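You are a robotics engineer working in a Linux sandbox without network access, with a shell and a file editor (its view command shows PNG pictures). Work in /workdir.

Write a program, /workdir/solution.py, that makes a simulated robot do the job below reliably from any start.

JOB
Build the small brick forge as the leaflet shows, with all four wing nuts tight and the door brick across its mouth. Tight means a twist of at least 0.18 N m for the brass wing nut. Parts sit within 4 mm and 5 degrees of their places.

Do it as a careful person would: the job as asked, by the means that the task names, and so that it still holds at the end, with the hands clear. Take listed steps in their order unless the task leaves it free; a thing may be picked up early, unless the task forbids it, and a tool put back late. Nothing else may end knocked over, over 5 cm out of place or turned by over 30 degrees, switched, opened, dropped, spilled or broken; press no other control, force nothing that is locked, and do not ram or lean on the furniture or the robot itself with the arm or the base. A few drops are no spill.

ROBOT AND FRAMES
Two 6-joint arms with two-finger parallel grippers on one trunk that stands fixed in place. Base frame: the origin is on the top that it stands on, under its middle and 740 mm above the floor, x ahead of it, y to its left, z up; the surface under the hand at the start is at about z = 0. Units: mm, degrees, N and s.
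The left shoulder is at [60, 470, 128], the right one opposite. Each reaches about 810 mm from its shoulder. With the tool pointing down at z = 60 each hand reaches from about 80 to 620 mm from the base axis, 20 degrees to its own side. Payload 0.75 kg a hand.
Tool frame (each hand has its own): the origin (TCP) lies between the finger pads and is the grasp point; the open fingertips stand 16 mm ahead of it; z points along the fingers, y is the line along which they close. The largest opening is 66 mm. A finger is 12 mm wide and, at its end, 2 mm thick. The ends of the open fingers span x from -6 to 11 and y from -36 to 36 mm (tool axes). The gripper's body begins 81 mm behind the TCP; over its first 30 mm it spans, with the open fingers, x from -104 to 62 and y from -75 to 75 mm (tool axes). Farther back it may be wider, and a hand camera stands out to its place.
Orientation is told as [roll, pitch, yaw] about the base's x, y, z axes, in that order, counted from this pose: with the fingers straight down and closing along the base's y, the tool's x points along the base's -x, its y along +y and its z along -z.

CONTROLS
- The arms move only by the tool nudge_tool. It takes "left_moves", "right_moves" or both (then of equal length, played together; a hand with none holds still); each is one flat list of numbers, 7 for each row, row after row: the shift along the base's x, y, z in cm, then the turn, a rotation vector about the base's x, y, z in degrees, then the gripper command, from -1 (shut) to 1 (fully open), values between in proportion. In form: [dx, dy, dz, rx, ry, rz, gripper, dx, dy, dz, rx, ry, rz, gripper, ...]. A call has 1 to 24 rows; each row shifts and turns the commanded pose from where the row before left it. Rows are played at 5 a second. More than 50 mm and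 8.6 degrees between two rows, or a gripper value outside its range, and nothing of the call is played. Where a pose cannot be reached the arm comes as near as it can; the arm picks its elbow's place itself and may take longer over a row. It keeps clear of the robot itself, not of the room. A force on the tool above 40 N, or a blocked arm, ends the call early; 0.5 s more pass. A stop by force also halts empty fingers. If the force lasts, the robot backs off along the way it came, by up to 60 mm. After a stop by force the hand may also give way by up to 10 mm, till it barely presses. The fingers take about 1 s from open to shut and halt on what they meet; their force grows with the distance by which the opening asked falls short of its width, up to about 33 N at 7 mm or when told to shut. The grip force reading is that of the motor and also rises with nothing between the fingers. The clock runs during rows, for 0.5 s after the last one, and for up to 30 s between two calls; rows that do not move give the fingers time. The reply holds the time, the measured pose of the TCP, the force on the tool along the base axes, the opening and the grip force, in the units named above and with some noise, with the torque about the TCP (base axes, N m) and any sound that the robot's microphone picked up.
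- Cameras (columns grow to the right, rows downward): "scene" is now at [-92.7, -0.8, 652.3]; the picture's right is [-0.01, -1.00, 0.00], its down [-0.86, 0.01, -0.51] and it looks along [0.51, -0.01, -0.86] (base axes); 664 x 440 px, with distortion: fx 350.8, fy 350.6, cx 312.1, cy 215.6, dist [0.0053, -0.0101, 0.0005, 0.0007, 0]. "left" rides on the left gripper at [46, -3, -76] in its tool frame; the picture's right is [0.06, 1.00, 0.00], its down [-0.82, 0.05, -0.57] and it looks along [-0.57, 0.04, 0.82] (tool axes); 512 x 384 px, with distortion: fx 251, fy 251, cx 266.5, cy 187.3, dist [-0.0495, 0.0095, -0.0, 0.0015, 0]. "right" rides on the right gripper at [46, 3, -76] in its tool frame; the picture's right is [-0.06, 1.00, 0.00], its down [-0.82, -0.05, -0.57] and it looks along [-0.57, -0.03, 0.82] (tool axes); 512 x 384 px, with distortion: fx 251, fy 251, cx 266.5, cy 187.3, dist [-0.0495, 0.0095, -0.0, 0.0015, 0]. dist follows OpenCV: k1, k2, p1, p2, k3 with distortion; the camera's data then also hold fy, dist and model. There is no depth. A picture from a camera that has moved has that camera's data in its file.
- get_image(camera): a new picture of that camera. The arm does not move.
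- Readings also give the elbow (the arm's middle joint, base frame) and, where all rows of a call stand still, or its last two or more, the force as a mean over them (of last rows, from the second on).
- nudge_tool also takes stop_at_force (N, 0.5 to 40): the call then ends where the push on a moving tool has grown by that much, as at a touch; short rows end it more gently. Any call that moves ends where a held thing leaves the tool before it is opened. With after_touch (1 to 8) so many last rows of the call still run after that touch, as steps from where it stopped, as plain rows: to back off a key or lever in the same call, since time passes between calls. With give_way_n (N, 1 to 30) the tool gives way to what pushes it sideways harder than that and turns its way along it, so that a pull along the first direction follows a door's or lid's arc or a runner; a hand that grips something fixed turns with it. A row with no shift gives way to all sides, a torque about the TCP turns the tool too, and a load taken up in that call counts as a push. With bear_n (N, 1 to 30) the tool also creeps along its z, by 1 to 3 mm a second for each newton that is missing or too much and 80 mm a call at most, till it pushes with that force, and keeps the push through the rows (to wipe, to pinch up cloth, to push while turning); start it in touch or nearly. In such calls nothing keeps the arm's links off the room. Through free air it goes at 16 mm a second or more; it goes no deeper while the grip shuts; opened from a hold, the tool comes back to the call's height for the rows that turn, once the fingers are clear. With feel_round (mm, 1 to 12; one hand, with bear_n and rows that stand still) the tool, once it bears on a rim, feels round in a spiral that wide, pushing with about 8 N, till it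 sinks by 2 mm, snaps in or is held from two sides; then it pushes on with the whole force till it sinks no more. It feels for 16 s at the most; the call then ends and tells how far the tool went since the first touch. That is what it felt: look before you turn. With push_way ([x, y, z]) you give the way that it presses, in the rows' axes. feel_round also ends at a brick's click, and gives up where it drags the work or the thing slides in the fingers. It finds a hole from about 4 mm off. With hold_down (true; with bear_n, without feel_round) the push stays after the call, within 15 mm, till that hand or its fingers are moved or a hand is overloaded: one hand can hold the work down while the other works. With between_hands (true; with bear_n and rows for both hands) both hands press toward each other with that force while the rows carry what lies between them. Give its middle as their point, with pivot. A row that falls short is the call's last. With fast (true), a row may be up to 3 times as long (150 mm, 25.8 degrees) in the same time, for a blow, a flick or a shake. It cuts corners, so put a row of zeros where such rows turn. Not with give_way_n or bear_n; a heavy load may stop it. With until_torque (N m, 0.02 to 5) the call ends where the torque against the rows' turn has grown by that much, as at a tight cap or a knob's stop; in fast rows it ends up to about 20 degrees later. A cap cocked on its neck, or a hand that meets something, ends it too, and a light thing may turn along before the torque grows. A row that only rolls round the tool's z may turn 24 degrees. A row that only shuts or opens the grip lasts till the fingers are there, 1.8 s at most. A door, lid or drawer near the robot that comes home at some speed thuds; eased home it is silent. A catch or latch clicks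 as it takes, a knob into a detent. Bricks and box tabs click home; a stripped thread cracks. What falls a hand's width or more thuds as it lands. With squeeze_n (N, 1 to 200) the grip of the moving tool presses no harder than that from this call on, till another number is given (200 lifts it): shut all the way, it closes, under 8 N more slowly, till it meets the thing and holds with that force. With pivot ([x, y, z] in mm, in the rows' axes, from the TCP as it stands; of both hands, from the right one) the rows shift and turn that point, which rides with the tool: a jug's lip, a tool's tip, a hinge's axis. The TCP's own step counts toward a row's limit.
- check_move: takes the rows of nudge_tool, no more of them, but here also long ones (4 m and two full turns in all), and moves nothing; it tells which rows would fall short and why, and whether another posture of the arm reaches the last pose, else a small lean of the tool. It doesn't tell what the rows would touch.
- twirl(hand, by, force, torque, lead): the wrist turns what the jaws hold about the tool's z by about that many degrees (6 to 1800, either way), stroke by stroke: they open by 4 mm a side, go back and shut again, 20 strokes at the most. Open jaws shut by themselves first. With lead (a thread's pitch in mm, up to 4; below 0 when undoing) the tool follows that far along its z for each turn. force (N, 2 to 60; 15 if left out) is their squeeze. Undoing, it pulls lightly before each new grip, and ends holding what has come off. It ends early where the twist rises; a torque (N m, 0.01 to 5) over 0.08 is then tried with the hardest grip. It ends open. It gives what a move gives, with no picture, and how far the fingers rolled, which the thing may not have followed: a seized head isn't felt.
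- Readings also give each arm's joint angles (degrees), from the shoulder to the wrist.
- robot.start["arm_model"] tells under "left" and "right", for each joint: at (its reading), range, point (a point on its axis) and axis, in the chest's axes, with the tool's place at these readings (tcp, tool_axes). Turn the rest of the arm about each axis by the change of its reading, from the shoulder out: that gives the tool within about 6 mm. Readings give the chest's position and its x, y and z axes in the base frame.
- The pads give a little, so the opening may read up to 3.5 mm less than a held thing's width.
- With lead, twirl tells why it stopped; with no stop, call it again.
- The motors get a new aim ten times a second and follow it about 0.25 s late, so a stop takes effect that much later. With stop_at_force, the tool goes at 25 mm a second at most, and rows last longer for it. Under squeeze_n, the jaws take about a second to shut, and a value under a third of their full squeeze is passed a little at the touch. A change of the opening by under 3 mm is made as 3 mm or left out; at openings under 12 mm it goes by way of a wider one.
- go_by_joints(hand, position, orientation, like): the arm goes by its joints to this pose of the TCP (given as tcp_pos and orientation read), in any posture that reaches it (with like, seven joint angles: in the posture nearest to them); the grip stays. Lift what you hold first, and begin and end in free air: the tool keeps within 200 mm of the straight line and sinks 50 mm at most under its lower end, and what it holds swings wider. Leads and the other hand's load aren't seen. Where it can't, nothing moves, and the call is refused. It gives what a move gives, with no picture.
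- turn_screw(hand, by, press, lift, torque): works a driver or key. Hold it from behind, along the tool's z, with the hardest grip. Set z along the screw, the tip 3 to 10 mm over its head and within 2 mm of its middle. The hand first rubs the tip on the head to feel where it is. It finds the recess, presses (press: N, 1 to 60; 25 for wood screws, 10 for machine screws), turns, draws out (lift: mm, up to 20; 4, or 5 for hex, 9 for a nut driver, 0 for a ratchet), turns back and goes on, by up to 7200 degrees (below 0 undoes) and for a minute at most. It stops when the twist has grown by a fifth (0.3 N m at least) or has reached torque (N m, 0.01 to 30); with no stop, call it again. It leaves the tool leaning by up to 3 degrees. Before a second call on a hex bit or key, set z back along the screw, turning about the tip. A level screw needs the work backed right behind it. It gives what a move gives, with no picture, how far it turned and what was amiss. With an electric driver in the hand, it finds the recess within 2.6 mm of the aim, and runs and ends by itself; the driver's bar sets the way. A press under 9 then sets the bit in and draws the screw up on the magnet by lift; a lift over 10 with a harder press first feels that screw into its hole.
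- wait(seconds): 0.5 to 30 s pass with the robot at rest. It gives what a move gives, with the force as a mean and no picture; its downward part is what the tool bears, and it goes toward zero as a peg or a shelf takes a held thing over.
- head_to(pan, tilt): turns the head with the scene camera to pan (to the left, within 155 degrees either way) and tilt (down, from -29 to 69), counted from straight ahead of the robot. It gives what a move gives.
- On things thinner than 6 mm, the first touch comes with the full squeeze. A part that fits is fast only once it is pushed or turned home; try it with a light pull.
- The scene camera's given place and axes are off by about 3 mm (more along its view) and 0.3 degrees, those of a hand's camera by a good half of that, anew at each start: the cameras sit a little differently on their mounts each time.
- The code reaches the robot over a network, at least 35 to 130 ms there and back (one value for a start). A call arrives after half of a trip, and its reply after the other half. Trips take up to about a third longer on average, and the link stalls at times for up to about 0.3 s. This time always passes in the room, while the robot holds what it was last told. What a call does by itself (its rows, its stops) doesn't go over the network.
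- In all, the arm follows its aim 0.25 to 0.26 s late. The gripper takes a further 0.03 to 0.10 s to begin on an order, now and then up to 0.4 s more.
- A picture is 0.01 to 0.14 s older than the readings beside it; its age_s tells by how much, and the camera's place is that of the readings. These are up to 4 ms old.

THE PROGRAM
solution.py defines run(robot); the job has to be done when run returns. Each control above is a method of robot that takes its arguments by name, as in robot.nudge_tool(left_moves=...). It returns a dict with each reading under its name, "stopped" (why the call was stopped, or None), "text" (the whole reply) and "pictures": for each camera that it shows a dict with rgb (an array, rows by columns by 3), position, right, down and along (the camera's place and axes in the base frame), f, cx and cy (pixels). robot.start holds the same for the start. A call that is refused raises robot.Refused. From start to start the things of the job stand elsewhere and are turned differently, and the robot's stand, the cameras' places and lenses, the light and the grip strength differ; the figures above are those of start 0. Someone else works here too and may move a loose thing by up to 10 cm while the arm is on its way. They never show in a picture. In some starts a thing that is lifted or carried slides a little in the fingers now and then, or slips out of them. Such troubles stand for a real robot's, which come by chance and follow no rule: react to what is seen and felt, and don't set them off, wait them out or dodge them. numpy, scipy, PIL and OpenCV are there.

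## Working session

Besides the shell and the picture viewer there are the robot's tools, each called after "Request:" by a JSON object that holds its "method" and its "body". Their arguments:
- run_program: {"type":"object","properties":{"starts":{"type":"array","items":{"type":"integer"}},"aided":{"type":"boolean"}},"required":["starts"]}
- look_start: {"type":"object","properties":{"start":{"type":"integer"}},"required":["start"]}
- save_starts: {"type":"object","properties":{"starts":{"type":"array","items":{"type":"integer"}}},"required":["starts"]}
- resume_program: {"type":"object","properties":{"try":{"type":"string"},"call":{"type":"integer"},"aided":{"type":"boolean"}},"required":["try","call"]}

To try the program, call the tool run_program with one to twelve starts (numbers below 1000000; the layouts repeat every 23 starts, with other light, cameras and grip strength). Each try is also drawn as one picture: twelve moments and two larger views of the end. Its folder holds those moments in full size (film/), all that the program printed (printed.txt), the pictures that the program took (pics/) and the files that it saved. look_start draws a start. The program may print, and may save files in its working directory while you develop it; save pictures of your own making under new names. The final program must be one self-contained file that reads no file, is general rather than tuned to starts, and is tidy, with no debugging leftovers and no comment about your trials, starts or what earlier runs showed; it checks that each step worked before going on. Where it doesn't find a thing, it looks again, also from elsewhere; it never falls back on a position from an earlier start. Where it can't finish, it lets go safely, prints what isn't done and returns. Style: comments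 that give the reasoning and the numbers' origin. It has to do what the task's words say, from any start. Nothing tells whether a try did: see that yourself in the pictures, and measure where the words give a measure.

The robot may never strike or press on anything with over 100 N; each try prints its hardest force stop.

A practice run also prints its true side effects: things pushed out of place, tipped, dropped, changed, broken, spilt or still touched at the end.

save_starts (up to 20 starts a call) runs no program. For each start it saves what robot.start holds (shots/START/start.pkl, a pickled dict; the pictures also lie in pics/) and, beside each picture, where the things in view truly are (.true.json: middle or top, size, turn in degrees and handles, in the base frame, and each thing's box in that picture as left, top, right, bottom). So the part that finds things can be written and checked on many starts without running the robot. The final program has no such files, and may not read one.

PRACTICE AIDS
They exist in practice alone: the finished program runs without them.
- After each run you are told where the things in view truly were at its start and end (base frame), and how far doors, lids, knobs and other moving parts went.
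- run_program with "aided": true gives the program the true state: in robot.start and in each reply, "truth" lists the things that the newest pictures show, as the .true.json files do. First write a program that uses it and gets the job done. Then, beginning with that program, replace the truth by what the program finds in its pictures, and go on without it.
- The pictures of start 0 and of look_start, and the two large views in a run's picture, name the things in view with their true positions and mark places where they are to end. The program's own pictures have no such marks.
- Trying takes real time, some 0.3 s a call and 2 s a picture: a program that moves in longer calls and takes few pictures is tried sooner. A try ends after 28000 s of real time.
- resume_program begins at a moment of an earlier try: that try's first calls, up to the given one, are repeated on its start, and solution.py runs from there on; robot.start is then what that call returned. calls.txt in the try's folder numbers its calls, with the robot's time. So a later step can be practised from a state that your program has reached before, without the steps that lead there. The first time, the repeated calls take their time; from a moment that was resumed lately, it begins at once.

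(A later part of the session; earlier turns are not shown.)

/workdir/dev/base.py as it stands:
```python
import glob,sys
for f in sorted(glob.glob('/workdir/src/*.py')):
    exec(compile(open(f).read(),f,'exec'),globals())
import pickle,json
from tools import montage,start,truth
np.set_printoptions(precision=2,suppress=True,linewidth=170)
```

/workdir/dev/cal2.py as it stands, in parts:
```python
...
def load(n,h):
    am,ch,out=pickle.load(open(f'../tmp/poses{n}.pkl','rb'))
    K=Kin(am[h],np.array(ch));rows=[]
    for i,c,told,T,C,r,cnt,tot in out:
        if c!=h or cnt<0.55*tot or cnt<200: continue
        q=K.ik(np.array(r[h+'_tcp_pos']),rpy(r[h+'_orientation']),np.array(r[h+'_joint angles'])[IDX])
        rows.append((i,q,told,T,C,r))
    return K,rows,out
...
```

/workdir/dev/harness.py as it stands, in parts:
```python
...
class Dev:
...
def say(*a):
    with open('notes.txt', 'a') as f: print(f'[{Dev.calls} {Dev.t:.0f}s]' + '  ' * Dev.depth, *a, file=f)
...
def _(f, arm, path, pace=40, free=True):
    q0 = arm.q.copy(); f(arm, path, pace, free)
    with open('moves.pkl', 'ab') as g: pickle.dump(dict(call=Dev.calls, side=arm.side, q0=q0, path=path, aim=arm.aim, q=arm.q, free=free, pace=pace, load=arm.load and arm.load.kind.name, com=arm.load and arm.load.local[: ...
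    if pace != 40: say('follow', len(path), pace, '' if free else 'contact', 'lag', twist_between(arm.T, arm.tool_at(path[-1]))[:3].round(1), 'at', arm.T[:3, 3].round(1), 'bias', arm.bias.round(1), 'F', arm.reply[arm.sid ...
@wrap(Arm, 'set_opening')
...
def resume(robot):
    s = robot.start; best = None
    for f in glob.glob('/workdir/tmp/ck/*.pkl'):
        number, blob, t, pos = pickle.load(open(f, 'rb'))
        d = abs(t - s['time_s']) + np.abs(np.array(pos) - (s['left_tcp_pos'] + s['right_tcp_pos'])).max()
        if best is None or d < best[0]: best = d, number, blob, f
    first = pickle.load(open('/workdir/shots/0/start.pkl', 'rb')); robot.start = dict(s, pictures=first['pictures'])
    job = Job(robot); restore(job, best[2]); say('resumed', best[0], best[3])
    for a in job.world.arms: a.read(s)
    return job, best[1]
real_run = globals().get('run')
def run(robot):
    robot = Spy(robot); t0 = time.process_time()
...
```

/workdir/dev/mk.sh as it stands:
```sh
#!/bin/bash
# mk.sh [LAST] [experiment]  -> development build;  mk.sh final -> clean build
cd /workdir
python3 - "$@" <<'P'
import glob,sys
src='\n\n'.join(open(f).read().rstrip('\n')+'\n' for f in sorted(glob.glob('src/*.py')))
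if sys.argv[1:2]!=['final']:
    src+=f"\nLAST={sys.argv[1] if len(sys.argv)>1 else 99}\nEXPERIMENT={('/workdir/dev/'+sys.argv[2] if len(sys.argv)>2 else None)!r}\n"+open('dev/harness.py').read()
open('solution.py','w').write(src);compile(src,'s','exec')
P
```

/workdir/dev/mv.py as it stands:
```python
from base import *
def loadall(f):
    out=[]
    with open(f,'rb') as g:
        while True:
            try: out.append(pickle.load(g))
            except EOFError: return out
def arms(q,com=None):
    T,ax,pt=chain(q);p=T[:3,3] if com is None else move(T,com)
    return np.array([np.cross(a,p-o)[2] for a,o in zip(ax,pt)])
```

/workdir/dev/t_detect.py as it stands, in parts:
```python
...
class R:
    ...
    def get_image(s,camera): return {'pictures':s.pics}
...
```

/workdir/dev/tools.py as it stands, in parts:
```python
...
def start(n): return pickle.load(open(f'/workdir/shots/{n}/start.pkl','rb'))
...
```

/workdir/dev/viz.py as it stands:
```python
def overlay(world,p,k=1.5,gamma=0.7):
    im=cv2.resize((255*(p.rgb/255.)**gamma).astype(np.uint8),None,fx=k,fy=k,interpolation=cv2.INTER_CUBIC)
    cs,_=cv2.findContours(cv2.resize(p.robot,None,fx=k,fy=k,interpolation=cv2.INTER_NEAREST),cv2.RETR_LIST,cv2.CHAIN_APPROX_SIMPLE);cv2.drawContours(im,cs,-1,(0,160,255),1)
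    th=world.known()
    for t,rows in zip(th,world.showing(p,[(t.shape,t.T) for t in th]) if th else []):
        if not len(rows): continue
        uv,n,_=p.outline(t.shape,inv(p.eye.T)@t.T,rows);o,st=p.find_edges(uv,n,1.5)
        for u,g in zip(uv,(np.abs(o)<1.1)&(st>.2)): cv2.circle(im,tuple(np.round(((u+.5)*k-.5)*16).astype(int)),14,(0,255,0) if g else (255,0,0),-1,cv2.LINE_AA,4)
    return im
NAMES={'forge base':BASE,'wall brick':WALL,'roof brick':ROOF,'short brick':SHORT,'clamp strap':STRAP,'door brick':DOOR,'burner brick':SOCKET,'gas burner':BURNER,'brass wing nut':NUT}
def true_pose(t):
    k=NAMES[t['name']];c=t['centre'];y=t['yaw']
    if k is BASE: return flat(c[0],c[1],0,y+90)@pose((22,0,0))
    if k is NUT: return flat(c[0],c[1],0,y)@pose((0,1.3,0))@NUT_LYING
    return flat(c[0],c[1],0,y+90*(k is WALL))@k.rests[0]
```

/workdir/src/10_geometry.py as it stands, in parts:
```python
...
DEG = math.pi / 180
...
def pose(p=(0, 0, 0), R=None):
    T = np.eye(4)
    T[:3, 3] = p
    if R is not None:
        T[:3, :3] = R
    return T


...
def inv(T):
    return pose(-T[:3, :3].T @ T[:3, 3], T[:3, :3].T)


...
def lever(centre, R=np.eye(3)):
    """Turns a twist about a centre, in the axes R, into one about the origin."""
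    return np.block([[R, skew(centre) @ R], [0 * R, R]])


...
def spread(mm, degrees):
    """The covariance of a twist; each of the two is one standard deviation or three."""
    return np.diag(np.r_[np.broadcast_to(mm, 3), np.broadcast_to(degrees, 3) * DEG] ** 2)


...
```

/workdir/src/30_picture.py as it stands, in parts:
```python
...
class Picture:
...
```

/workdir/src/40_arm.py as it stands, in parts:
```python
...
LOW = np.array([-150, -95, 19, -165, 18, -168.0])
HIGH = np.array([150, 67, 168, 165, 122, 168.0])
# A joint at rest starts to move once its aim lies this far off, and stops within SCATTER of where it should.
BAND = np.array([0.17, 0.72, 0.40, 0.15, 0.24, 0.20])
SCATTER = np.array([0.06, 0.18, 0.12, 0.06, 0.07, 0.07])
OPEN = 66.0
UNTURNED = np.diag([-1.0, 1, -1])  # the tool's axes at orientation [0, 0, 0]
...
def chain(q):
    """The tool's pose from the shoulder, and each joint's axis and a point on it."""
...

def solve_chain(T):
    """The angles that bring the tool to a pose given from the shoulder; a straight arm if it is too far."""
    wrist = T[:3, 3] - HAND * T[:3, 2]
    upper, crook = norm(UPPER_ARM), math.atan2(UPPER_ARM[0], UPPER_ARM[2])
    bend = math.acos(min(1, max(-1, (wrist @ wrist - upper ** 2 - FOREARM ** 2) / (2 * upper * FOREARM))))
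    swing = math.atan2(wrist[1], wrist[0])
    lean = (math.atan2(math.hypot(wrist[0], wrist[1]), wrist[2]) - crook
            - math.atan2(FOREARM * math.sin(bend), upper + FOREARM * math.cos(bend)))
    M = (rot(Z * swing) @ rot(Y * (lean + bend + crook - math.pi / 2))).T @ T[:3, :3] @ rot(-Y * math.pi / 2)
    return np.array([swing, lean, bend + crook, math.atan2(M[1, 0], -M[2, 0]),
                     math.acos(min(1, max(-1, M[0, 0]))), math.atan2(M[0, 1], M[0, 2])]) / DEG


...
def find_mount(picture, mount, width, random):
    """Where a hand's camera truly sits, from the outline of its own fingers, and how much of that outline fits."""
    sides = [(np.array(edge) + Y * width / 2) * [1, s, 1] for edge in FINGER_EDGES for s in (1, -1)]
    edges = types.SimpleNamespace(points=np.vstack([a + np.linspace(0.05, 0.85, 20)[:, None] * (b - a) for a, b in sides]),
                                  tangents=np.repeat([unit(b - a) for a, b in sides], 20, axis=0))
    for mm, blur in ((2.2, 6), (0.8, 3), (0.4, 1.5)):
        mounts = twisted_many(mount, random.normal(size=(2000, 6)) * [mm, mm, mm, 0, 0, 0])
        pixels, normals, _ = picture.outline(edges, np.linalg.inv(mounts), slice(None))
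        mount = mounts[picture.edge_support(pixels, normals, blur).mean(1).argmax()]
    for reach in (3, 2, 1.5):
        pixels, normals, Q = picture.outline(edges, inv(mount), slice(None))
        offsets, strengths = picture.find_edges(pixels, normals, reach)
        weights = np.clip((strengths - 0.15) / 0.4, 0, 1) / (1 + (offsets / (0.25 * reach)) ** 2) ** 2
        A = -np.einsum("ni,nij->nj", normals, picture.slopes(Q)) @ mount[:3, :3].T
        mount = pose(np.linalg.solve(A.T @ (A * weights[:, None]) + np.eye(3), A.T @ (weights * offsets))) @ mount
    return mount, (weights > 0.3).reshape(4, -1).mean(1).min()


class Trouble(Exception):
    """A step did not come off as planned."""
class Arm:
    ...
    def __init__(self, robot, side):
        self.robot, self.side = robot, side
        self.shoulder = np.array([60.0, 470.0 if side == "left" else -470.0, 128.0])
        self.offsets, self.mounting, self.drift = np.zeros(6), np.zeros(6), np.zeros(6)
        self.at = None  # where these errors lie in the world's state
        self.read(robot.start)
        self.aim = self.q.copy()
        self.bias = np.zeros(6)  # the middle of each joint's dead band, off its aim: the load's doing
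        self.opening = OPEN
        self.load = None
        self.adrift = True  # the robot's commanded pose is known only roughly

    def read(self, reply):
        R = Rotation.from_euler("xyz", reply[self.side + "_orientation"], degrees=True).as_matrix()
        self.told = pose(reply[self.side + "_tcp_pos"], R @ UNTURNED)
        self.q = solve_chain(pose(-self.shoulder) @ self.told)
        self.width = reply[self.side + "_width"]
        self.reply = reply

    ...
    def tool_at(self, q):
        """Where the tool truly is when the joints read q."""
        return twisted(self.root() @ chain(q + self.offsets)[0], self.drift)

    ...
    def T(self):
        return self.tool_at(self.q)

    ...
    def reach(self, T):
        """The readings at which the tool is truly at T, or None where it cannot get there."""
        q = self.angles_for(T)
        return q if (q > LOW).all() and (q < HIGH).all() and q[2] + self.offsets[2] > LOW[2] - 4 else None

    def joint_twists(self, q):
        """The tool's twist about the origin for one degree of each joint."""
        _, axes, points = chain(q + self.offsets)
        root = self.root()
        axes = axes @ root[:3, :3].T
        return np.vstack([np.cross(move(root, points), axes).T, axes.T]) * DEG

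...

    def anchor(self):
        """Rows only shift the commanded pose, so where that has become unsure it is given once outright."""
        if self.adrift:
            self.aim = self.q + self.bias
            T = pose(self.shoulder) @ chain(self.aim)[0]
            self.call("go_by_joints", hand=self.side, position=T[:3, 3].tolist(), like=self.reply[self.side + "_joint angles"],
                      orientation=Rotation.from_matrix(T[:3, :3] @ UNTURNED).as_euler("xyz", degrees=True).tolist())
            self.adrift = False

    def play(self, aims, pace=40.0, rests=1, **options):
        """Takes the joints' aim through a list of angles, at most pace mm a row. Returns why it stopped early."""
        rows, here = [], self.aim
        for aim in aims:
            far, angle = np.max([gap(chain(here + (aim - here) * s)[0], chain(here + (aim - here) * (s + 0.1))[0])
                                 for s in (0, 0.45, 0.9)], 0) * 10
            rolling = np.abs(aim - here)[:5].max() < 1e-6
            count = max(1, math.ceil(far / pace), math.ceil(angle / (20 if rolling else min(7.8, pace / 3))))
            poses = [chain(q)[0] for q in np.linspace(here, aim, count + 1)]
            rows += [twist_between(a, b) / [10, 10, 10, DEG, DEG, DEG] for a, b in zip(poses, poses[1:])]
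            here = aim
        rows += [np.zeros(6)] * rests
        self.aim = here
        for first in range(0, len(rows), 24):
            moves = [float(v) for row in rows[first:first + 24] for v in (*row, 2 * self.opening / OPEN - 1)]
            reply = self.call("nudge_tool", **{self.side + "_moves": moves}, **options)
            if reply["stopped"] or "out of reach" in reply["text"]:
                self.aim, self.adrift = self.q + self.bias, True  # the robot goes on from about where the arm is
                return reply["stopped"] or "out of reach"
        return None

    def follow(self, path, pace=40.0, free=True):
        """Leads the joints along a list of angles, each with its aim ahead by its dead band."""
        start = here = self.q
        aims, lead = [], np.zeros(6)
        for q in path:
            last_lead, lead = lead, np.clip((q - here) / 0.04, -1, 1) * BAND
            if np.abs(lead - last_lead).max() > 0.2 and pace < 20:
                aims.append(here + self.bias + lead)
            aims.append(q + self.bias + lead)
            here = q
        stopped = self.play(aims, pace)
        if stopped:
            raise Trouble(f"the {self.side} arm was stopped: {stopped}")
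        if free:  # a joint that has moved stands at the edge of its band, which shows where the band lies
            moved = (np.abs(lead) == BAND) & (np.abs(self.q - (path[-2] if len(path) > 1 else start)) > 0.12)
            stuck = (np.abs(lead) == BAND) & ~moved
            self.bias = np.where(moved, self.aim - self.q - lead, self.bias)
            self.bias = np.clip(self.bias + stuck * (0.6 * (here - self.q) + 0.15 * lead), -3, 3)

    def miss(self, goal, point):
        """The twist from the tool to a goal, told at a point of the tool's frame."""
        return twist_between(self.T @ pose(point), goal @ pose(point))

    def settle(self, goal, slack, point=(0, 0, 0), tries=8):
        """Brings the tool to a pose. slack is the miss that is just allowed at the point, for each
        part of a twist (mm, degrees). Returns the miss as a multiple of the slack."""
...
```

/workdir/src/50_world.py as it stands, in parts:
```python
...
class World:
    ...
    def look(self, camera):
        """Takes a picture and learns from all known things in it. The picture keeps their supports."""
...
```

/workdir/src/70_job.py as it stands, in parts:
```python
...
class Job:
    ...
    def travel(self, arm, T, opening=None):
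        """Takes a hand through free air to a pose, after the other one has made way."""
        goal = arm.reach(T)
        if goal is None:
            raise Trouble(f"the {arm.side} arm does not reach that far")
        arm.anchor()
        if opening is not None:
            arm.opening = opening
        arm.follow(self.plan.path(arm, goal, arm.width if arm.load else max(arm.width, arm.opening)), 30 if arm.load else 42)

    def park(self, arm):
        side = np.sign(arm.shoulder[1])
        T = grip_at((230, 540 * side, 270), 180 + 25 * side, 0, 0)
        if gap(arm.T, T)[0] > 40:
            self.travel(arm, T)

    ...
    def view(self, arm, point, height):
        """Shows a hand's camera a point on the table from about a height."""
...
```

```bash
cd /workdir/dev; cat > t_ik2.py <<'E'
from base import *
for run in ('011_start1','010_start1'):
  L=pickle.load(open(f'/workdir/runs/{run}/log.pkl','rb'))
  for r in L[:: 1 if run[2]=='1' else 6]:
    print(f"{r['tag'][:5]:5s}",'aim',r['aim'].round(2),'q',r['q'].round(2),'ja',r['ja'])
E
python3 t_ik2.py | awk 'NR<8 || (NR>36 && NR<56) || NR>72'; python3 - <<'E'
import pickle
s=pickle.load(open('/workdir/shots/1/start.pkl','rb'))
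for k in ('left','right'):
    print(k,s['arm_model'][k])
E
```

```text
goto  aim [ 10.  38.  22.   0. 118.   0.] q [  9.9   39.05  22.66   0.   118.28   0.2 ] ja [9.9, 39.2, 0.0, 22.3, 0.0, 118.5, 0.1]
zero  aim [ 10.  38.  22.   0. 118.   0.] q [  9.89  39.55  22.29  -0.   117.86   0.19] ja [9.9, 39.7, 0.0, 22.0, 0.1, 118.1, 0.1]
zero  aim [ 10.  38.  22.   0. 118.   0.] q [  9.9   39.54  22.71   0.   117.84   0.2 ] ja [9.9, 39.7, 0.0, 22.4, 0.1, 118.1, 0.1]
zero  aim [ 10.  38.  22.   0. 118.   0.] q [  9.86  39.5   22.77   0.11 117.83   0.21] ja [9.9, 39.7, 0.0, 22.4, 0.1, 118.1, 0.1]
zero  aim [ 10.  38.  22.   0. 118.   0.] q [  9.86  39.59  22.56   0.11 117.95   0.21] ja [9.9, 39.6, 0.0, 22.5, 0.1, 118.1, 0.1]
zero  aim [ 10.  38.  22.   0. 118.   0.] q [  9.87  39.57  22.58   0.11 117.95   0.23] ja [9.9, 39.6, 0.0, 22.5, 0.1, 118.0, 0.1]
zero  aim [ 10.  38.  22.   0. 118.   0.] q [  9.89  39.5   22.65   0.11 117.94   0.14] ja [9.9, 39.6, 0.0, 22.5, 0.1, 118.0, 0.1]
tiny  aim [ 10.    38.    22.     0.   118.     0.01] q [  9.94  39.27  22.17   0.11 118.16   0.19] ja [9.9, 39.4, 0.0, 21.9, 0.1, 118.3, 0.1]
roll  aim [ 10.  38.  22.   0. 118.   0.] q [  9.93  39.35  21.97   0.11 118.28   0.18] ja [9.9, 39.4, 0.0, 21.9, 0.1, 118.3, 0.1]
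roll  aim [ 10.  38.  22.   0. 118.   5.] q [  9.93  40.05  20.52   0.07 119.02   4.97] ja [9.9, 40.1, 0.0, 20.4, 0.1, 119.1, 4.9]
roll  aim [ 10.  38.  22.   0. 118.   0.] q [  9.96  40.4   20.16   0.   119.44   0.36] ja [10.0, 40.3, 0.0, 20.4, 0.0, 119.3, 0.3]
roll  aim [ 10.  38.  22.   0. 118.   5.] q [  9.93  40.39  20.34   0.11 119.26   4.78] ja [9.9, 40.5, 0.0, 20.2, 0.1, 119.3, 4.7]
roll  aim [ 10.  38.  22.   0. 118.   0.] q [  9.92  39.59  21.77  -0.   118.44   0.22] ja [10.0, 39.7, 0.0, 21.6, 0.0, 118.6, 0.2]
roll  aim [ 10.  38.  22.   0. 118.   5.] q [  9.98  39.41  21.58  -0.05 118.51   4.86] ja [10.0, 39.4, 0.0, 21.6, 0.0, 118.5, 4.8]
roll  aim [ 10.  38.  22.   0. 118.   0.] q [  9.99  39.26  22.51  -0.11 118.13   0.24] ja [10.0, 39.4, 0.0, 22.3, -0.1, 118.3, 0.2]
roll  aim [ 10.  38.  22.   0. 118.   5.] q [ 10.03  39.06  22.65  -0.14 118.     4.76] ja [10.0, 39.1, 0.0, 22.6, -0.1, 118.0, 4.7]
roll  aim [ 10.  38.  22.   0. 118.   0.] q [ 10.02  40.13  20.33  -0.12 119.14   0.17] ja [10.0, 40.5, 0.0, 19.6, -0.1, 119.6, 0.1]
roll  aim [ 10.  38.  22.   0. 118.   5.] q [ 10.01  39.7   21.23  -0.04 118.68   5.19] ja [10.0, 40.0, 0.0, 20.6, -0.1, 119.1, 5.1]
roll  aim [ 10.  38.  22.   0. 118.   0.] q [ 10.01  39.37  21.84  -0.12 118.39   0.16] ja [10.0, 39.5, 0.0, 21.6, -0.1, 118.6, 0.1]
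roll  aim [ 10.  38.  22.   0. 118.   5.] q [ 10.    38.71  22.85  -0.07 117.75   4.97] ja [10.0, 38.7, 0.0, 22.9, -0.1, 117.8, 4.9]
sweep aim [ 10.  38.  22.   0. 118.   0.] q [ 10.    37.96  24.88  -0.   116.85   0.1 ] ja [10.0, 38.1, 0.0, 24.7, -0.1, 117.0, 0.1]
sweep aim [ 10.   37.8  22.4   0.  117.8   0. ] q [  9.99  37.97  24.77  -0.   116.86   0.09] ja [10.0, 38.1, 0.0, 24.4, 0.0, 117.1, 0.1]
sweep aim [ 10.   37.6  22.8   0.  117.6   0. ] q [ 10.01  37.77  25.07  -0.   116.66   0.11] ja [10.0, 38.1, 0.0, 24.4, 0.0, 117.1, 0.1]
sweep aim [ 10.   37.4  23.2   0.  117.4   0. ] q [ 10.01  37.85  24.89  -0.   116.76   0.11] ja [10.0, 38.1, 0.0, 24.4, 0.0, 117.1, 0.1]
sweep aim [ 10.   37.2  23.6   0.  117.2   0. ] q [ 10.02  37.54  25.48  -0.   116.48   0.12] ja [10.0, 37.7, 0.0, 25.2, 0.0, 116.6, 0.1]
sweep aim [ 10.  37.  24.   0. 117.   0.] q [ 10.02  37.34  25.84  -0.   116.23   0.12] ja [10.0, 37.7, 0.0, 25.2, 0.0, 116.6, 0.1]
sweep aim [ 10.   33.4  31.2   0.  113.4   0. ] q [ 10.01  34.71  32.51   0.   112.79   0.01] ja [10.0, 34.8, 0.0, 32.4, 0.0, 112.9, 0.0]
back  aim [ 10.  38.  22.   0. 118.   0.] q [ 10.04  38.2   24.59  -0.   116.51   0.04] ja [10.0, 38.4, 0.0, 24.3, 0.0, 116.7, 0.0]
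back  aim [ 10.  38.  22.   0. 118.   0.] q [ 10.04  39.05  23.42  -0.   117.13   0.04] ja [10.0, 39.1, 0.0, 23.2, 0.0, 117.3, 0.0]
back  aim [ 10.  38.  22.   0. 118.   0.] q [ 10.07  39.77  22.03  -0.   118.01   0.07] ja [10.1, 39.9, 0.0, 21.7, 0.0, 118.3, 0.0]
back  aim [ 10.  38.  22.   0. 118.   0.] q [ 10.11  39.1   23.95   0.   117.05   0.11] ja [10.1, 39.3, 0.0, 23.6, 0.0, 117.3, 0.0]
back  aim [ 10.  38.  22.   0. 118.   0.] q [ 10.11  39.51  22.67  -0.   117.62   0.11] ja [10.1, 39.8, 0.0, 22.1, 0.0, 118.0, 0.0]
back  aim [ 10.  38.  22.   0. 118.   0.] q [ 10.1   39.6   22.56   0.   117.84   0.1 ] ja [10.1, 39.8, 0.0, 22.2, 0.0, 118.1, 0.0]
goto  aim [10.  5. 90.  0. 85.  0.] q [ 9.81  5.24 90.88  0.1  85.28 -0.1 ] ja [9.8, 5.3, 0.0, 90.8, 0.1, 85.4, -0.2]
rows  aim [ 8.92  2.73 89.83 -0.21 85.11  0.11] q [ 9.09  4.03 90.37 -0.2  85.21  0.21] ja [9.1, 4.1, 0.0, 90.3, -0.2, 85.3, 0.2]
rows  aim [10.35  3.71 90.91 -0.01 84.38 -0.16] q [10.26  4.99 91.11 -0.1  84.5  -0.13] ja [10.3, 5.0, 0.0, 91.1, -0.1, 84.5, -0.2]
rows  aim [10.35  5.82 89.36 -0.   85.22  0.23] q [10.08  5.96 90.25  0.   84.99  0.18] ja [10.1, 6.0, 0.0, 90.2, 0.0, 85.1, 0.2]
goto  aim [10.61  3.17 87.53  0.31 86.27 -0.5 ] q [10.32  4.52 88.54  0.31 85.94 -0.4 ] ja [10.3, 4.6, 0.0, 88.4, 0.3, 86.1, -0.5]
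goto  aim [ 10.  18.  60.   0. 102.   0.] q [ 10.12  18.04  61.2    0.   101.36   0.02] ja [10.1, 18.0, 0.0, 61.3, 0.0, 101.4, 0.0]
rows  aim [ 10.2   18.19  59.07   1.44 102.44  -0.57] q [ 10.24  19.36  59.32   1.21 102.83  -0.49] ja [10.2, 19.4, 0.0, 59.3, 1.2, 102.9, -0.5]
rows  aim [ 10.2   17.22  59.76  -0.28 101.93  -0.59] q [  9.97  18.45  59.7   -0.1  101.84  -0.45] ja [10.0, 18.4, 0.0, 59.7, -0.1, 101.9, -0.5]
rows  aim [ 10.04  17.79  60.2   -0.8  102.91  -0.3 ] q [ 10.15  18.61  59.5   -0.72 103.29  -0.31] ja [10.1, 18.6, 0.0, 59.6, -0.7, 103.2, -0.3]
goto  aim [ 10.34  17.95  58.22   0.31 102.43  -0.22] q [ 10.21  18.97  58.     0.41 102.53  -0.2 ] ja [10.2, 19.0, 0.0, 58.1, 0.4, 102.5, -0.2]
goto  aim [ 10.  28.  40.   0. 112.   0.] q [ 10.22  28.51  40.5   -0.1  111.99   0.18] ja [10.2, 28.6, 0.0, 40.4, -0.1, 112.1, 0.1]
rows  aim [ 10.19  29.92  37.72   0.13 111.45   0.3 ] q [ 10.41  30.63  37.77   0.   111.79   0.52] ja [10.4, 30.7, 0.0, 37.6, 0.0, 111.9, 0.4]
rows  aim [ 10.28  26.54  40.46   0.37 113.06  -0.84] q [ 10.24  28.34  40.54   0.09 112.83  -0.63] ja [10.3, 28.4, 0.0, 40.4, 0.1, 113.0, -0.6]
rows  aim [ 10.08  28.28  39.13   0.37 111.31  -0.28] q [ 10.15  29.42  40.61   0.2  111.18  -0.58] ja [10.2, 29.5, 0.0, 40.5, 0.2, 111.2, -0.6]
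goto  aim [ 10.7   28.21  39.81  -0.34 112.29   0.02] q [ 10.55  29.19  40.44  -0.31 112.57   0.13] ja [10.6, 29.2, 0.0, 40.4, -0.3, 112.6, 0.0]
goto  aim [ 10.  34.  30.   0. 116.   0.] q [ 10.13  34.37  30.07   0.11 115.87  -0.12] ja [10.1, 34.4, 0.0, 30.0, 0.1, 115.9, -0.1]
rows  aim [ 10.44  34.33  30.17  -0.19 116.28  -1.07] q [ 10.35  36.    30.59  -0.26 116.11  -0.76] ja [10.4, 35.9, 0.0, 30.8, -0.3, 116.0, -0.8]
rows  aim [  9.36  35.85  32.29  -0.38 116.03   0.7 ] q [  9.58  36.18  32.43  -0.49 115.8    0.57] ja [9.5, 36.2, 0.0, 32.4, -0.4, 115.9, 0.5]
rows  aim [  9.69  32.21  30.96   0.66 116.4    0.12] q [  9.82  34.01  31.56   0.77 115.83  -0.04] ja [9.8, 33.9, 0.0, 31.7, 0.7, 115.8, -0.1]
goto  aim [  9.58  34.11  26.92  -0.18 115.83  -0.71] q [  9.6   35.    27.51   0.13 115.8   -0.64] ja [9.6, 35.1, 0.0, 27.3, 0.1, 116.0, -0.7]
goto  aim [ 10.  38.  24.   0. 118.   0.] q [ 10.07  39.62  23.56  -0.   119.02  -0.04] ja [10.1, 39.8, 0.0, 23.3, 0.0, 119.2, -0.1]
rows  aim [  9.78  39.24  24.17  -0.3  117.47  -0.26] q [  9.91  40.13  23.43  -0.45 117.83  -0.31] ja [9.9, 40.1, 0.0, 23.6, -0.5, 117.8, -0.3]
rows  aim [  9.65  38.77  23.06   0.27 117.45   0.74] q [  9.83  38.76  24.     0.11 117.14   0.78] ja [9.8, 39.1, 0.0, 23.3, 0.1, 117.6, 0.7]
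rows  aim [  9.08  40.43  22.9    0.84 118.78   0.14] q [  8.85  39.67  25.57   0.66 117.66  -0.04] ja [8.9, 39.8, 0.0, 25.3, 0.7, 117.9, 0.0]
goto  aim [ 10.38  38.68  25.18   0.07 117.35  -0.19] q [ 10.19  38.14  26.89  -0.12 116.57  -0.37] ja [10.2, 38.2, 0.0, 26.8, -0.1, 116.6, -0.4]
goto  aim [ 10.  41.  19.   0. 118.   0.] q [  9.89  42.24  18.15  -0.46 118.91  -0.23] ja [9.9, 42.0, 0.0, 18.7, -0.4, 118.6, -0.3]
rows  aim [ 10.35  41.41  19.1   -0.53 118.27   0.86] q [ 10.36  41.48  21.1   -0.67 117.53   0.55] ja [10.4, 41.6, 0.0, 20.8, -0.7, 117.7, 0.5]
rows  aim [ 10.21  39.07  19.24  -0.48 117.86   0.04] q [ 10.02  42.55  13.5   -0.47 120.85  -0.12] ja [10.0, 42.4, 0.0, 13.9, -0.5, 120.7, -0.1]
rows  aim [ 10.29  41.62  18.32   0.72 118.01   0.76] q [ 10.45  44.34  16.75   0.8  118.9    0.74] ja [10.4, 44.7, 0.0, 16.0, 0.8, 119.4, 0.7]
goto  aim [  9.54  41.72  18.12   0.41 118.55  -0.9 ] q [  9.66  43.58  15.96   0.24 119.97  -0.82] ja [9.7, 44.0, 0.0, 15.2, 0.2, 120.4, -0.9]
left {'at': [50.94, 13.12, 0.0, 61.96, 0.06, 105.78, 50.67], 'range': [[-175.0, 175.0], [-104.0, 70.0], [0.0, 0.0], [2.0, 178.0], [-175.0, 175.0], [-105.0, 126.0], [-175.0, 175.0]], 'point': [[60.0, 470.0, -48.0], [60.0, 470.0, 0.0], [60.0, 470.0, 0.0], [139.5, 372.1, 278.7], [261.3, 222.0, 330.2], [322.2, 147.0, 355.9], [321.1, 148.2, 251.2]], 'axis': [[0.0, 0.0, -1.0], [0.7764, 0.6302, 0.0], [0.0, 0.0, 0.0], [0.7764, 0.6302, 0.0], [-0.609, 0.7503, -0.2574], [0.7766, 0.63, -0.001], [0.0103, -0.0111, 0.9999]], 'slides': [False, False, False, False, False, False, False], 'tcp': [320.2, 149.2, 156.2], 'tool_axes': [[-0.9999, 0.004, 0.0096], [0.0041, 0.9999, 0.0111], [-0.0095, 0.0111, -0.9999]]}
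right {'at': [52.25, 19.54, 0.0, 56.95, 0.01, 104.45, 51.97], 'range': [[-175.0, 175.0], [-104.0, 70.0], [0.0, 0.0], [2.0, 178.0], [-175.0, 175.0], [-105.0, 126.0], [-175.0, 175.0]], 'point': [[60.0, -470.0, -48.0], [60.0, -470.0, 0.0], [60.0, -470.0, 0.0], [155.8, -346.3, 262.8], [274.8, -192.5, 309.6], [334.4, -115.6, 332.9], [333.3, -117.0, 228.2]], 'axis': [[0.0, 0.0, 1.0], [-0.7907, 0.6122, 0.0], [0.0, 0.0, 0.0], [-0.7907, 0.6122, 0.0], [0.5953, 0.7688, 0.2336], [-0.7907, 0.6122, 0.0001], [-0.0101, -0.0129, -0.9999]], 'slides': [False, False, False, False, False, False, False], 'tcp': [332.4, -118.2, 133.2], 'tool_axes': [[-0.9999, -0.0041, 0.0094], [-0.0043, 0.9999, -0.0129], [-0.0093, -0.0129, -0.9999]]}
```

```bash
cd /workdir; cat > dev/e1.py <<'E'
def experiment(job):
    w=job.world;arm=w.arms[1];rng=np.random.default_rng(1);log=[]
    job.view(arm,w.base.T[:3,3]+[0,0,100],120);job.look(arm)
    say('q',arm.q)
    def rec(tag):
        w.P[:]=0;at=slice(arm.at.stop-6,arm.at.stop);w.P[at,at]=spread(1.5,0.4);w.last_view['right']=None
        p=Picture(job.robot.get_image(camera='right')['pictures']['right']);w.last_view['right']=p.told
        w.look('right')
        r=arm.reply;log.append(dict(tag=tag,aim=arm.aim.copy(),q=arm.q.copy(),T=arm.T,told=arm.told,drift=arm.drift.copy(),F=r['right_contact_force'],ja=r['right_joint angles']))
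    q0=arm.aim.copy()
    for k in range(4): arm.play([],rests=3);rec('zero')
    for k in range(12): arm.play([q0+[0,0,0,0,0,5*(k%2)]],rests=3);rec('roll')
    for k in range(12): arm.play([q0+rng.normal(size=6)*[.3,1,.6,.3,.3,.3]],rests=3);rec('small')
    for k in range(8): arm.play([q0+np.array([0,-10,10,0,0,0])],rests=0);arm.play([q0],rests=3);rec('back')
    pickle.dump(log,open('log.pkl','wb'))
    for r in log: say(r['tag'],'drift',(r['drift']/[1,1,1,DEG,DEG,DEG]).round(2),'true',r['T'][:3,3].round(2),'told',r['told'][:3,3],'e',(r['aim']-r['q']).round(2))
E
dev/mk.sh 99 e1.py
```

```text
(no output)
```

Request:
{"method": "resume_program", "body": {"try": "009_start1", "call": 24}}

```text
start 1: the program ran to its end; ended at 110 s after 119 calls; force stops 0; side effects: none; picture: runs/012_start1/film.png
truly, at the start (base frame, mm): forge base middle [313.0, -90.0, 74.0], turned -90.0 degrees; wall brick middle [292.0, 51.0, 16.0], turned -84.0 degrees; wall brick middle [173.0, 172.0, 16.0], turned -100.0 degrees; wall brick middle [128.0, -27.0, 16.0], turned -153.0 degrees; wall brick middle [293.0, 355.0, 16.0], turned 126.0 degrees; short brick middle [492.0, 8.0, 16.0], turned 36.0 degrees; roof brick middle [62.0, -184.0, 16.0], turned -156.0 degrees; clamp strap middle [265.0, -434.0, 15.0], turned -8.0 degrees; short brick middle [485.0, 214.0, 16.0], turned -145.0 degrees; roof brick middle [585.0, -432.0, 16.0], turned -19.0 degrees; clamp strap middle [257.0, -490.0, 15.0], turned -8.0 degrees; burner brick middle [368.0, -300.0, 28.0], turned -141.0 degrees; gas burner middle [421.0, 131.0, 74.0], turned -130.0 degrees; door brick middle [497.0, -162.0, 37.0], turned 90.0 degrees; brass wing nut middle [397.0, -540.0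, 5.0], turned 104.0 degrees; brass wing nut middle [407.0, -640.0, 5.0], turned -79.0 degrees
truly, at the end (base frame, mm): forge base middle [313.0, -90.0, 74.0], turned -90.0 degrees; wall brick middle [292.0, 51.0, 16.0], turned -84.0 degrees; wall brick middle [173.0, 172.0, 16.0], turned -100.0 degrees; wall brick middle [128.0, -27.0, 16.0], turned -153.0 degrees; wall brick middle [293.0, 355.0, 16.0], turned 126.0 degrees; short brick middle [492.0, 8.0, 16.0], turned 36.0 degrees; roof brick middle [62.0, -184.0, 16.0], turned -156.0 degrees; clamp strap middle [265.0, -434.0, 15.0], turned -8.0 degrees; short brick middle [485.0, 214.0, 16.0], turned -145.0 degrees; roof brick middle [585.0, -432.0, 16.0], turned -19.0 degrees; clamp strap middle [257.0, -490.0, 15.0], turned -8.0 degrees; burner brick middle [368.0, -300.0, 28.0], turned -141.0 degrees; gas burner middle [421.0, 131.0, 74.0], turned -130.0 degrees; door brick middle [497.0, -162.0, 37.0], turned 90.0 degrees; brass wing nut middle [397.0, -540.0, 5.0], turned 104.0 degrees; brass wing nut middle [407.0, -640.0, 5.0], turned -79.0 degrees
calls 143 time 110.3 cpu 9 done 0 troubles 0
```

```bash
cd /workdir; grep -v "look right" runs/012_start1/notes.txt | cut -c1-220; grep "look right" runs/012_start1/notes.txt | head -5 | cut -c1-200
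```

```text
[24 0s] resumed 0.30000000000001137 /workdir/tmp/ck/009_start1_24.pkl
[24 0s] view right [337.44 -91.36  99.98] 120
[25 38s]   follow 1 42  lag [-2.4  1.4  2. ] at [321.9 -97.5 215.8] bias [ 0.  -1.  -0.1  0.2 -0.4  0. ] F [-5.9, -8.8, -5.3] w 65.9
[27 38s] q [54.75 21.84 62.98 -2.11 98.72 33.23]
[143 110s] zero drift [ 0.12 -0.25  0.04  0.16 -0.03 -0.01] true [322.67 -97.67 215.81] told [ 327.7 -103.9  212.3] e [-0.14 -0.35 -0.38  0.05 -0.24 -0.15]
[143 110s] zero drift [ 0.14 -0.36  0.03  0.1  -0.06 -0.01] true [322.79 -97.68 215.92] told [ 327.8 -103.8  212.4] e [-0.1  -0.34 -0.37 -0.04 -0.2  -0.12]
[143 110s] zero drift [ 0.15 -0.3   0.07  0.09 -0.07 -0.01] true [322.81 -97.52 215.96] told [ 327.8 -103.7  212.4] e [-0.11 -0.36 -0.34 -0.04 -0.21 -0.13]
[143 110s] zero drift [ 0.1  -0.27  0.09  0.08 -0.07 -0.01] true [322.85 -97.39 215.98] told [ 327.9 -103.6  212.4] e [-0.11 -0.4  -0.29 -0.04 -0.23 -0.12]
[143 110s] roll drift [ 0.17 -0.24  0.01  0.09 -0.07 -0.02] true [322.92 -97.36 216.  ] told [ 327.9 -103.6  212.5] e [-0.11 -0.4  -0.26 -0.04 -0.25 -0.12]
[143 110s] roll drift [ 0.11 -0.05 -0.01  0.15 -0.08  0.01] true [322.76 -97.16 215.23] told [ 327.8 -103.6  211.8] e [-0.12 -0.59 -0.11 -0.04 -0.48 -0.02]
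[143 110s] roll drift [ 0.18 -0.   -0.05  0.13 -0.1  -0.01] true [323.04 -97.02 215.1 ] told [ 328.  -103.5  211.7] e [-0.09 -0.6  -0.11 -0.07 -0.43 -0.2 ]
[143 110s] roll drift [-0.02 -0.12 -0.17  0.13 -0.08  0.08] true [323.03 -96.73 214.2 ] told [ 328.2 -103.1  210.9] e [-0.11 -0.6  -0.27 -0.04 -0.16  0.36]
[143 110s] roll drift [ 0.22 -0.21 -0.21  0.08 -0.12  0.01] true [323.28 -96.71 213.97] told [ 328.2 -103.   210.7] e [-0.09 -0.59 -0.31 -0.1  -0.1  -0.22]
[143 110s] roll drift [ 0.01 -0.14 -0.11  0.17 -0.08 -0.01] true [323.17 -96.64 213.76] told [ 328.3 -103.   210.4] e [-0.11 -0.62 -0.32 -0.04 -0.09  0.27]
[143 110s] roll drift [ 0.12  0.02 -0.12  0.11 -0.04  0.06] true [323.48 -96.58 213.57] told [ 328.5 -103.1  210.2] e [-0.08 -0.54 -0.49 -0.05  0.11 -0.31]
[143 110s] roll drift [ 0.04 -0.08  0.21  0.11 -0.08  0.  ] true [323.39 -97.16 212.36] told [ 328.5 -103.6  208.7] e [-0.07 -0.55 -0.76  0.03  0.21  0.1 ]
[143 110s] roll drift [ 0.2  -0.17  0.17  0.15 -0.04  0.02] true [323.56 -97.25 212.41] told [ 328.5 -103.6  208.8] e [-0.09 -0.57 -0.72  0.07  0.18 -0.21]
[143 110s] roll drift [ 0.09 -0.21  0.2   0.11 -0.13  0.02] true [323.35 -97.39 212.54] told [ 328.4 -103.7  208.9] e [-0.05 -0.59 -0.67 -0.03  0.08  0.12]
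[143 110s] roll drift [ 0.17 -0.18  0.2   0.16 -0.1   0.05] true [323.53 -97.46 212.53] told [ 328.5 -103.8  208.9] e [-0.06 -0.6  -0.66  0.02  0.06 -0.17]
[143 110s] roll drift [ 0.01 -0.14  0.24  0.08 -0.06  0.06] true [323.47 -97.42 212.59] told [ 328.6 -103.8  208.9] e [-0.05 -0.53 -0.76  0.03  0.19  0.22]
[143 110s] small drift [ 0.15 -0.14  0.03  0.16 -0.05  0.05] true [324.41 -97.3  209.36] told [ 329.4 -103.7  206. ] e [ 0.04 -0.19 -0.39 -0.16  0.28 -0.21]
[143 110s] small drift [ 0.23 -0.25  0.03  0.15 -0.04  0.07] true [324.62 -97.7  208.79] told [ 329.5 -104.   205.4] e [-0.01 -0.44 -0.46 -0.09  0.04 -0.01]
[143 110s] small drift [ 0.21 -0.23  0.28  0.16 -0.11  0.05] true [325.01 -97.33 211.96] told [ 329.9 -103.6  208.3] e [-0.05 -1.26 -0.29 -0.02 -0.42 -0.23]
[143 110s] small drift [ 0.19 -0.12  0.11  0.19 -0.11  0.02] true [325.2  -98.11 211.35] told [ 330.1 -104.5  207.9] e [-0.05 -1.29 -0.18 -0.11 -0.03  0.19]
[143 110s] small drift [ 0.3  -0.2   0.33  0.11 -0.17  0.01] true [ 327.82 -102.07  220.56] told [ 332.5 -108.3  216.7] e [-0.13 -1.77 -0.35 -0.1  -0.27  0.04]
[143 110s] small drift [-0.03  0.09  0.17  0.11 -0.1   0.01] true [317.51 -94.87 220.92] told [ 322.8 -101.4  217.1] e [ 0.01 -0.93 -0.49  0.18 -0.15  0.01]
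[143 110s] small drift [ 0.07 -0.14  0.15  0.15 -0.13  0.06] true [323.16 -98.1  221.16] told [ 328.2 -104.4  217.4] e [-0.15 -1.53 -0.01 -0.06 -0.66 -0.33]
[143 110s] small drift [ 0.14 -0.18  0.38  0.17 -0.06  0.05] true [323.73 -98.34 221.18] told [ 328.7 -104.6  217.2] e [-0.03 -0.75 -0.31  0.13 -0.09 -0.28]
[143 110s] small drift [ 0.16 -0.18  0.17  0.17 -0.01  0.07] true [325.03 -97.26 210.2 ] told [ 330.  -103.6  206.7] e [ 0.16 -0.22 -0.1   0.02  0.06 -0.04]
[143 110s] small drift [ 0.32 -0.26  0.49  0.1  -0.12  0.05] true [323.15 -96.64 212.32] told [ 328.  -102.9  208.4] e [ 0.09 -1.76 -0.07  0.02 -0.26 -0.09]
[143 110s] small drift [ 0.31 -0.39  0.11  0.12 -0.13  0.05] true [324.05 -96.2  214.18] told [ 328.9 -102.3  210.6] e [-0.18 -0.49 -0.65 -0.14 -0.05 -0.13]
[143 110s] small drift [ 0.05 -0.03  0.24  0.1  -0.06  0.06] true [324.19 -95.92 213.3 ] told [ 329.3 -102.4  209.6] e [-0.08 -0.02 -1.22  0.27  0.44 -0.04]
[143 110s] back drift [ 0.15 -0.21  0.14  0.13 -0.03  0.01] true [324.01 -97.32 214.36] told [ 329.  -103.6  210.8] e [-0.09 -0.71 -0.12  0.18 -0.33  0.13]
[143 110s] back drift [ 0.19 -0.19  0.05  0.14 -0.07  0.05] true [322.92 -96.79 213.53] told [ 327.9 -103.1  210.1] e [-0.22 -0.83 -0.08  0.14 -0.48 -0.09]
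[143 110s] back drift [ 0.25 -0.33  0.09  0.13 -0.1   0.07] true [322.38 -97.32 212.97] told [ 327.3 -103.5  209.5] e [-0.25 -0.66 -0.46  0.13 -0.27 -0.13]
[143 110s] back drift [ 0.33 -0.24 -0.02  0.14 -0.05  0.09] true [321.56 -98.71 212.47] told [ 326.4 -105.   209.1] e [-0.23 -0.24 -1.19  0.13  0.04 -0.13]
[143 110s] back drift [ 0.21 -0.    0.24  0.17 -0.1  -0.02] true [321.25 -98.79 214.03] told [ 326.2 -105.3  210.4] e [-0.24 -0.17 -1.04  0.14 -0.17 -0.02]
[143 110s] back drift [ 0.07 -0.42  0.02  0.16 -0.05  0.05] true [321.82 -98.83 214.51] told [ 326.9 -104.9  211.1] e [-0.19 -0.36 -0.62  0.14 -0.4   0.03]
[143 110s] back drift [ 0.13 -0.1   0.16  0.15 -0.05  0.06] true [321.88 -98.69 213.55] told [ 326.9 -105.1  210. ] e [-0.18 -0.3  -0.92  0.14 -0.16  0.03]
[143 110s] back drift [ 0.18 -0.19  0.04  0.15 -0.02 -0.  ] true [322.03 -98.67 212.73] told [ 327.  -105.   209.3] e [-0.18 -0.32 -1.03  0.14 -0.03  0.03]
[143 110s] END [('base@[337.5 -91.4  -0.1]/0', False), ('leaflet@[ 568.2 -123.6   -0. ]/-0', False), ('holder@[424.5 315.1   0. ]/2', False), ('wall brick@[293.7  50.   16. ]/-174', False), ('wall brick@[174.  170.4  16.
[26 38s]   look right corr [ 0.6 -0.  -0.2] 0.1 base:0.92 burner:1.00 wall b:0.90 short :0.96 door b:0.97 roof b:1.00 wall b:0.73 cpu 0.1
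[27 38s] look right corr [ 0.  -0.1  0. ] 0.0 base:0.89 wall b:0.89 burner:1.00 short :0.98 door b:0.97 roof b:0.95 wall b:0.80 cpu 0.1
[30 40s] look right corr [ 0.1 -0.2  0. ] 0.1 base:0.90 burner:1.00 wall b:0.87 short :0.98 door b:1.00 roof b:0.94 wall b:0.67 cpu 0.2
[33 42s] look right corr [ 0.  -0.1 -0. ] 0.1 base:0.92 burner:1.00 wall b:0.89 short :0.97 door b:1.00 roof b:0.95 wall b:0.56 cpu 0.3
[36 43s] look right corr [0.  0.1 0. ] 0.0 base:0.90 burner:1.00 wall b:0.83 short :1.00 door b:1.00 roof b:0.95 wall b:0.62 cpu 0.2
```

```bash
cd /workdir/dev; cat > t_sag.py <<'E'
from mv import *
for run in sys.argv[1:]:
  M=loadall(f'/workdir/runs/{run}/moves.pkl')
  for side in ('left','right'):
    rows=[]
    for m in M:
        if m['side']!=side or not m['free']: continue
        prev=m['path'][-2] if len(m['path'])>1 else m['q0']
        d=m['q']-prev; T,ax,pt=chain(m['q'])
        if m['q'][2]<32: continue
        rows.append((d,m['aim']-m['q'],np.hypot(*pt[3][:2]),m['load'] is not None,np.cross(ax[4],T[:3,2])[2]))
    out=[]
    for j in range(6):
        R=[(np.sign(d[j]),r,l,e[j],w) for d,e,r,l,w in rows if abs(d[j])>0.5]
        R=np.array(R,float)
        if j==1: A=np.c_[R[:,1]/500,R[:,0]*R[:,1]/500,R[:,0],R[:,2]]
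        else: A=np.c_[np.ones(len(R)),R[:,0],R[:,2]]
        c=np.linalg.lstsq(A,R[:,3],rcond=None)[0]
        out.append(f'q{j+1} n{len(R)} {c.round(2)} s{(R[:,3]-A@c).std():.2f}')
    print(run,side,' | '.join(out))
E
python3 t_sag.py 009_start1 009_start7
```

```text
009_start1 left q1 n10 [0.16 0.24 0.  ] s0.34 | q2 n14 [-1.04  1.59 -0.57 -0.45] s0.19 | q3 n24 [-0.7   0.5   0.19] s0.54 | q4 n7 [-0.17  0.12  0.2 ] s0.18 | q5 n23 [0.23 0.23 0.  ] s0.33 | q6 n14 [-0.05  0.2  -0.02] s0.18
009_start1 right q1 n6 [0.19 0.02 0.  ] s0.27 | q2 n16 [-0.97  0.91 -0.28 -0.84] s0.46 | q3 n20 [-0.43  0.32  0.08] s0.36 | q4 n8 [-0.12  0.    0.  ] s0.20 | q5 n24 [-0.16  0.16 -0.01] s0.21 | q6 n17 [ 0.19  0.06 -0.34] s0.17
009_start7 left q1 n7 [0.1  0.18 0.  ] s0.18 | q2 n14 [-1.01  0.09  0.21 -0.95] s0.32 | q3 n17 [-0.32  0.46  0.13] s0.32 | q4 n5 [-0.02  0.08  0.  ] s0.02 | q5 n17 [-0.11  0.15  0.08] s0.32 | q6 n8 [ 0.06  0.11 -0.18] s0.22
009_start7 right q1 n6 [-0.21  0.12  0.  ] s0.31 | q2 n11 [-1.2   0.7   0.07 -0.16] s0.16 | q3 n17 [-0.23  0.34 -0.41] s0.30 | q4 n4 [-0.11  0.07 -0.14] s0.00 | q5 n18 [-0.11  0.25  0.14] s0.21 | q6 n17 [-0.15  0.05  0.16] s0.16
```

```bash
cd /workdir; python3 - <<'E'
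import re
s=open('src/40_arm.py').read()
s=s.replace('''# A joint at rest starts to move once its aim lies this far off, and stops within SCATTER of where it should.
BAND = np.array([0.17, 0.72, 0.40, 0.15, 0.24, 0.20])
SCATTER = np.array([0.06, 0.18, 0.12, 0.06, 0.07, 0.07])
''','''# A joint stops within about this of where its friction should stop it.
SCATTER = np.array([0.06, 0.18, 0.12, 0.06, 0.07, 0.07])
''')
s=s.replace('''def solve_chain(T):''','''def aim_for(q, ways=0):
    """The aims that just move the joints on from q in these ways (1, -1, or 0 to rest). Weight pulls
    a joint off its aim, and friction holds it within a band; at the shoulder both grow with the reach."""
    out = norm(chain(q)[2][3, :2]) / 500
    return q + [0, -1.1 * out, -0.45, 0, 0, 0] + ways * np.array([0.17, 0.35 + 0.45 * out, 0.42, 0.15, 0.24, 0.2])


def solve_chain(T):''')
s=s.replace('''        self.aim = self.q.copy()
        self.bias = np.zeros(6)  # the middle of each joint's dead band, off its aim: the load's doing
        self.opening = OPEN
        self.load = None
        self.adrift = True  # the robot's commanded pose is known only roughly
''','''        self.forget_aim()
        self.opening = OPEN
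        self.load = None

    def forget_aim(self):
        """Rows only shift the robot's commanded pose, which is never told. It is guessed, as joint angles."""
        self.aim, self.aim_spread = aim_for(self.q), np.diag((4 * SCATTER) ** 2)
''')
a=s.index('    def anchor(self):');b=s.index('    def play(')
s=s[:a]+s[b:]
s=s.replace('''                self.aim, self.adrift = self.q + self.bias, True  # the robot goes on from about where the arm is
''','''                self.forget_aim()  # the robot goes on from about where the arm is
''')
s=s.replace('''        rows += [np.zeros(6)] * rests
        self.aim = here
''','''        # Each row is carried out with an error of about 0.5 mm, which stays in the commanded pose.
        wander = np.linalg.inv(lever(-self.tool_at(here)[:3, 3]) @ self.joint_twists(np.maximum(here, LOW - 3)))
        self.aim, self.aim_spread = here, self.aim_spread + len(rows) * wander @ spread(0.5, 0.06) @ wander.T
        rows += [np.zeros(6)] * rests
''')
a=s.index('    def follow(');b=s.index('    def miss(')
s=s[:a]+'''    def follow(self, path, pace=40.0, free=True):
        """Leads the joints along a list of angles, each with its aim ahead by its friction."""
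        aims, ways = [], np.zeros(6)
        for last, q in zip([self.q, *path], path):
            before, ways = ways, np.clip((q - last) / 0.04, -1, 1)
            if pace < 20 and np.abs(aim_for(q, ways) - aim_for(q, before)).max() > 0.2:
                aims.append(aim_for(last, ways))
            aims.append(aim_for(q, ways))
        stopped = self.play(aims, pace)
        if stopped:
            raise Trouble(f"the {self.side} arm was stopped: {stopped}")
        if free:
            self.learn_aim(self.q - last, ways, len(path) == 1)

    def learn_aim(self, step, ways, single):
        """A joint that has moved has its aim at the edge of its band; one that stuck has it inside."""
        moved = (np.abs(step) > 0.12) & (single | (step * ways > 0))
        inside = np.clip(self.aim, aim_for(self.q, -0.7), aim_for(self.q, 0.7))
        stuck = ~moved & (np.abs(ways) == 1) & single
        off = np.where(moved, aim_for(self.q, np.sign(step)), inside) - self.aim
        H, S = np.eye(6)[moved | stuck], self.aim_spread
        gain = S @ H.T @ np.linalg.inv(H @ (S + np.diag(0.5 * SCATTER ** 2)) @ H.T)
        self.aim, self.aim_spread = self.aim + gain @ H @ off, S - gain @ H @ S + np.diag(0.3 * SCATTER ** 2)

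'''+s[b:]
s=s.replace('''    return mount, (weights > 0.3).reshape(4, -1).mean(1).min()''','''    return mount, np.sort((weights > 0.2).reshape(4, -1).mean(1))[1]''')
open('src/40_arm.py','w').write(s)
s=open('src/70_job.py').read()
s=s.replace("        arm.anchor()\n","")
open('src/70_job.py','w').write(s)
s=open('dev/harness.py').read()
s=s.replace("adrift=arm.adrift, ","").replace("'bias', arm.bias.round(1), ","'q3', round(arm.q[2]), ")
s=s.replace("    for a in job.world.arms: a.read(s)\n","    for a in job.world.arms:\n        a.read(s)\n        if hasattr(a, 'bias'): a.forget_aim(); del a.bias\n")
open('dev/harness.py','w').write(s)
E
cat > dev/e1.py <<'E'
def experiment(job):
    w=job.world;arm=w.arms[1];rng=np.random.default_rng(1)
    job.park(arm)
    for q3,q2 in ((80,10),(50,22),(35,30),(26,36),(21,39)):
        q0=np.array([10,q2,q3,0,min(118,180-q2-q3),0.]);T0=arm.tool_at(q0)
        res=[]
        for k in range(7):
            arm.follow([q0+[rng.normal()*8,-8,12,0,0,rng.normal()*20]],42);arm.follow([q0+[0,-2,2,0,0,0]],42)
            arm.follow([q0],10)
            c=Dev.calls;r=arm.settle(T0,(.35,.35,1.5,.7,.7,.3),(0,0,24),tries=12);res.append((Dev.calls-c,round(float(r),1)))
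        say('RES',q3,res)
E
dev/mk.sh 99 e1.py
```

```text
(no output)
```

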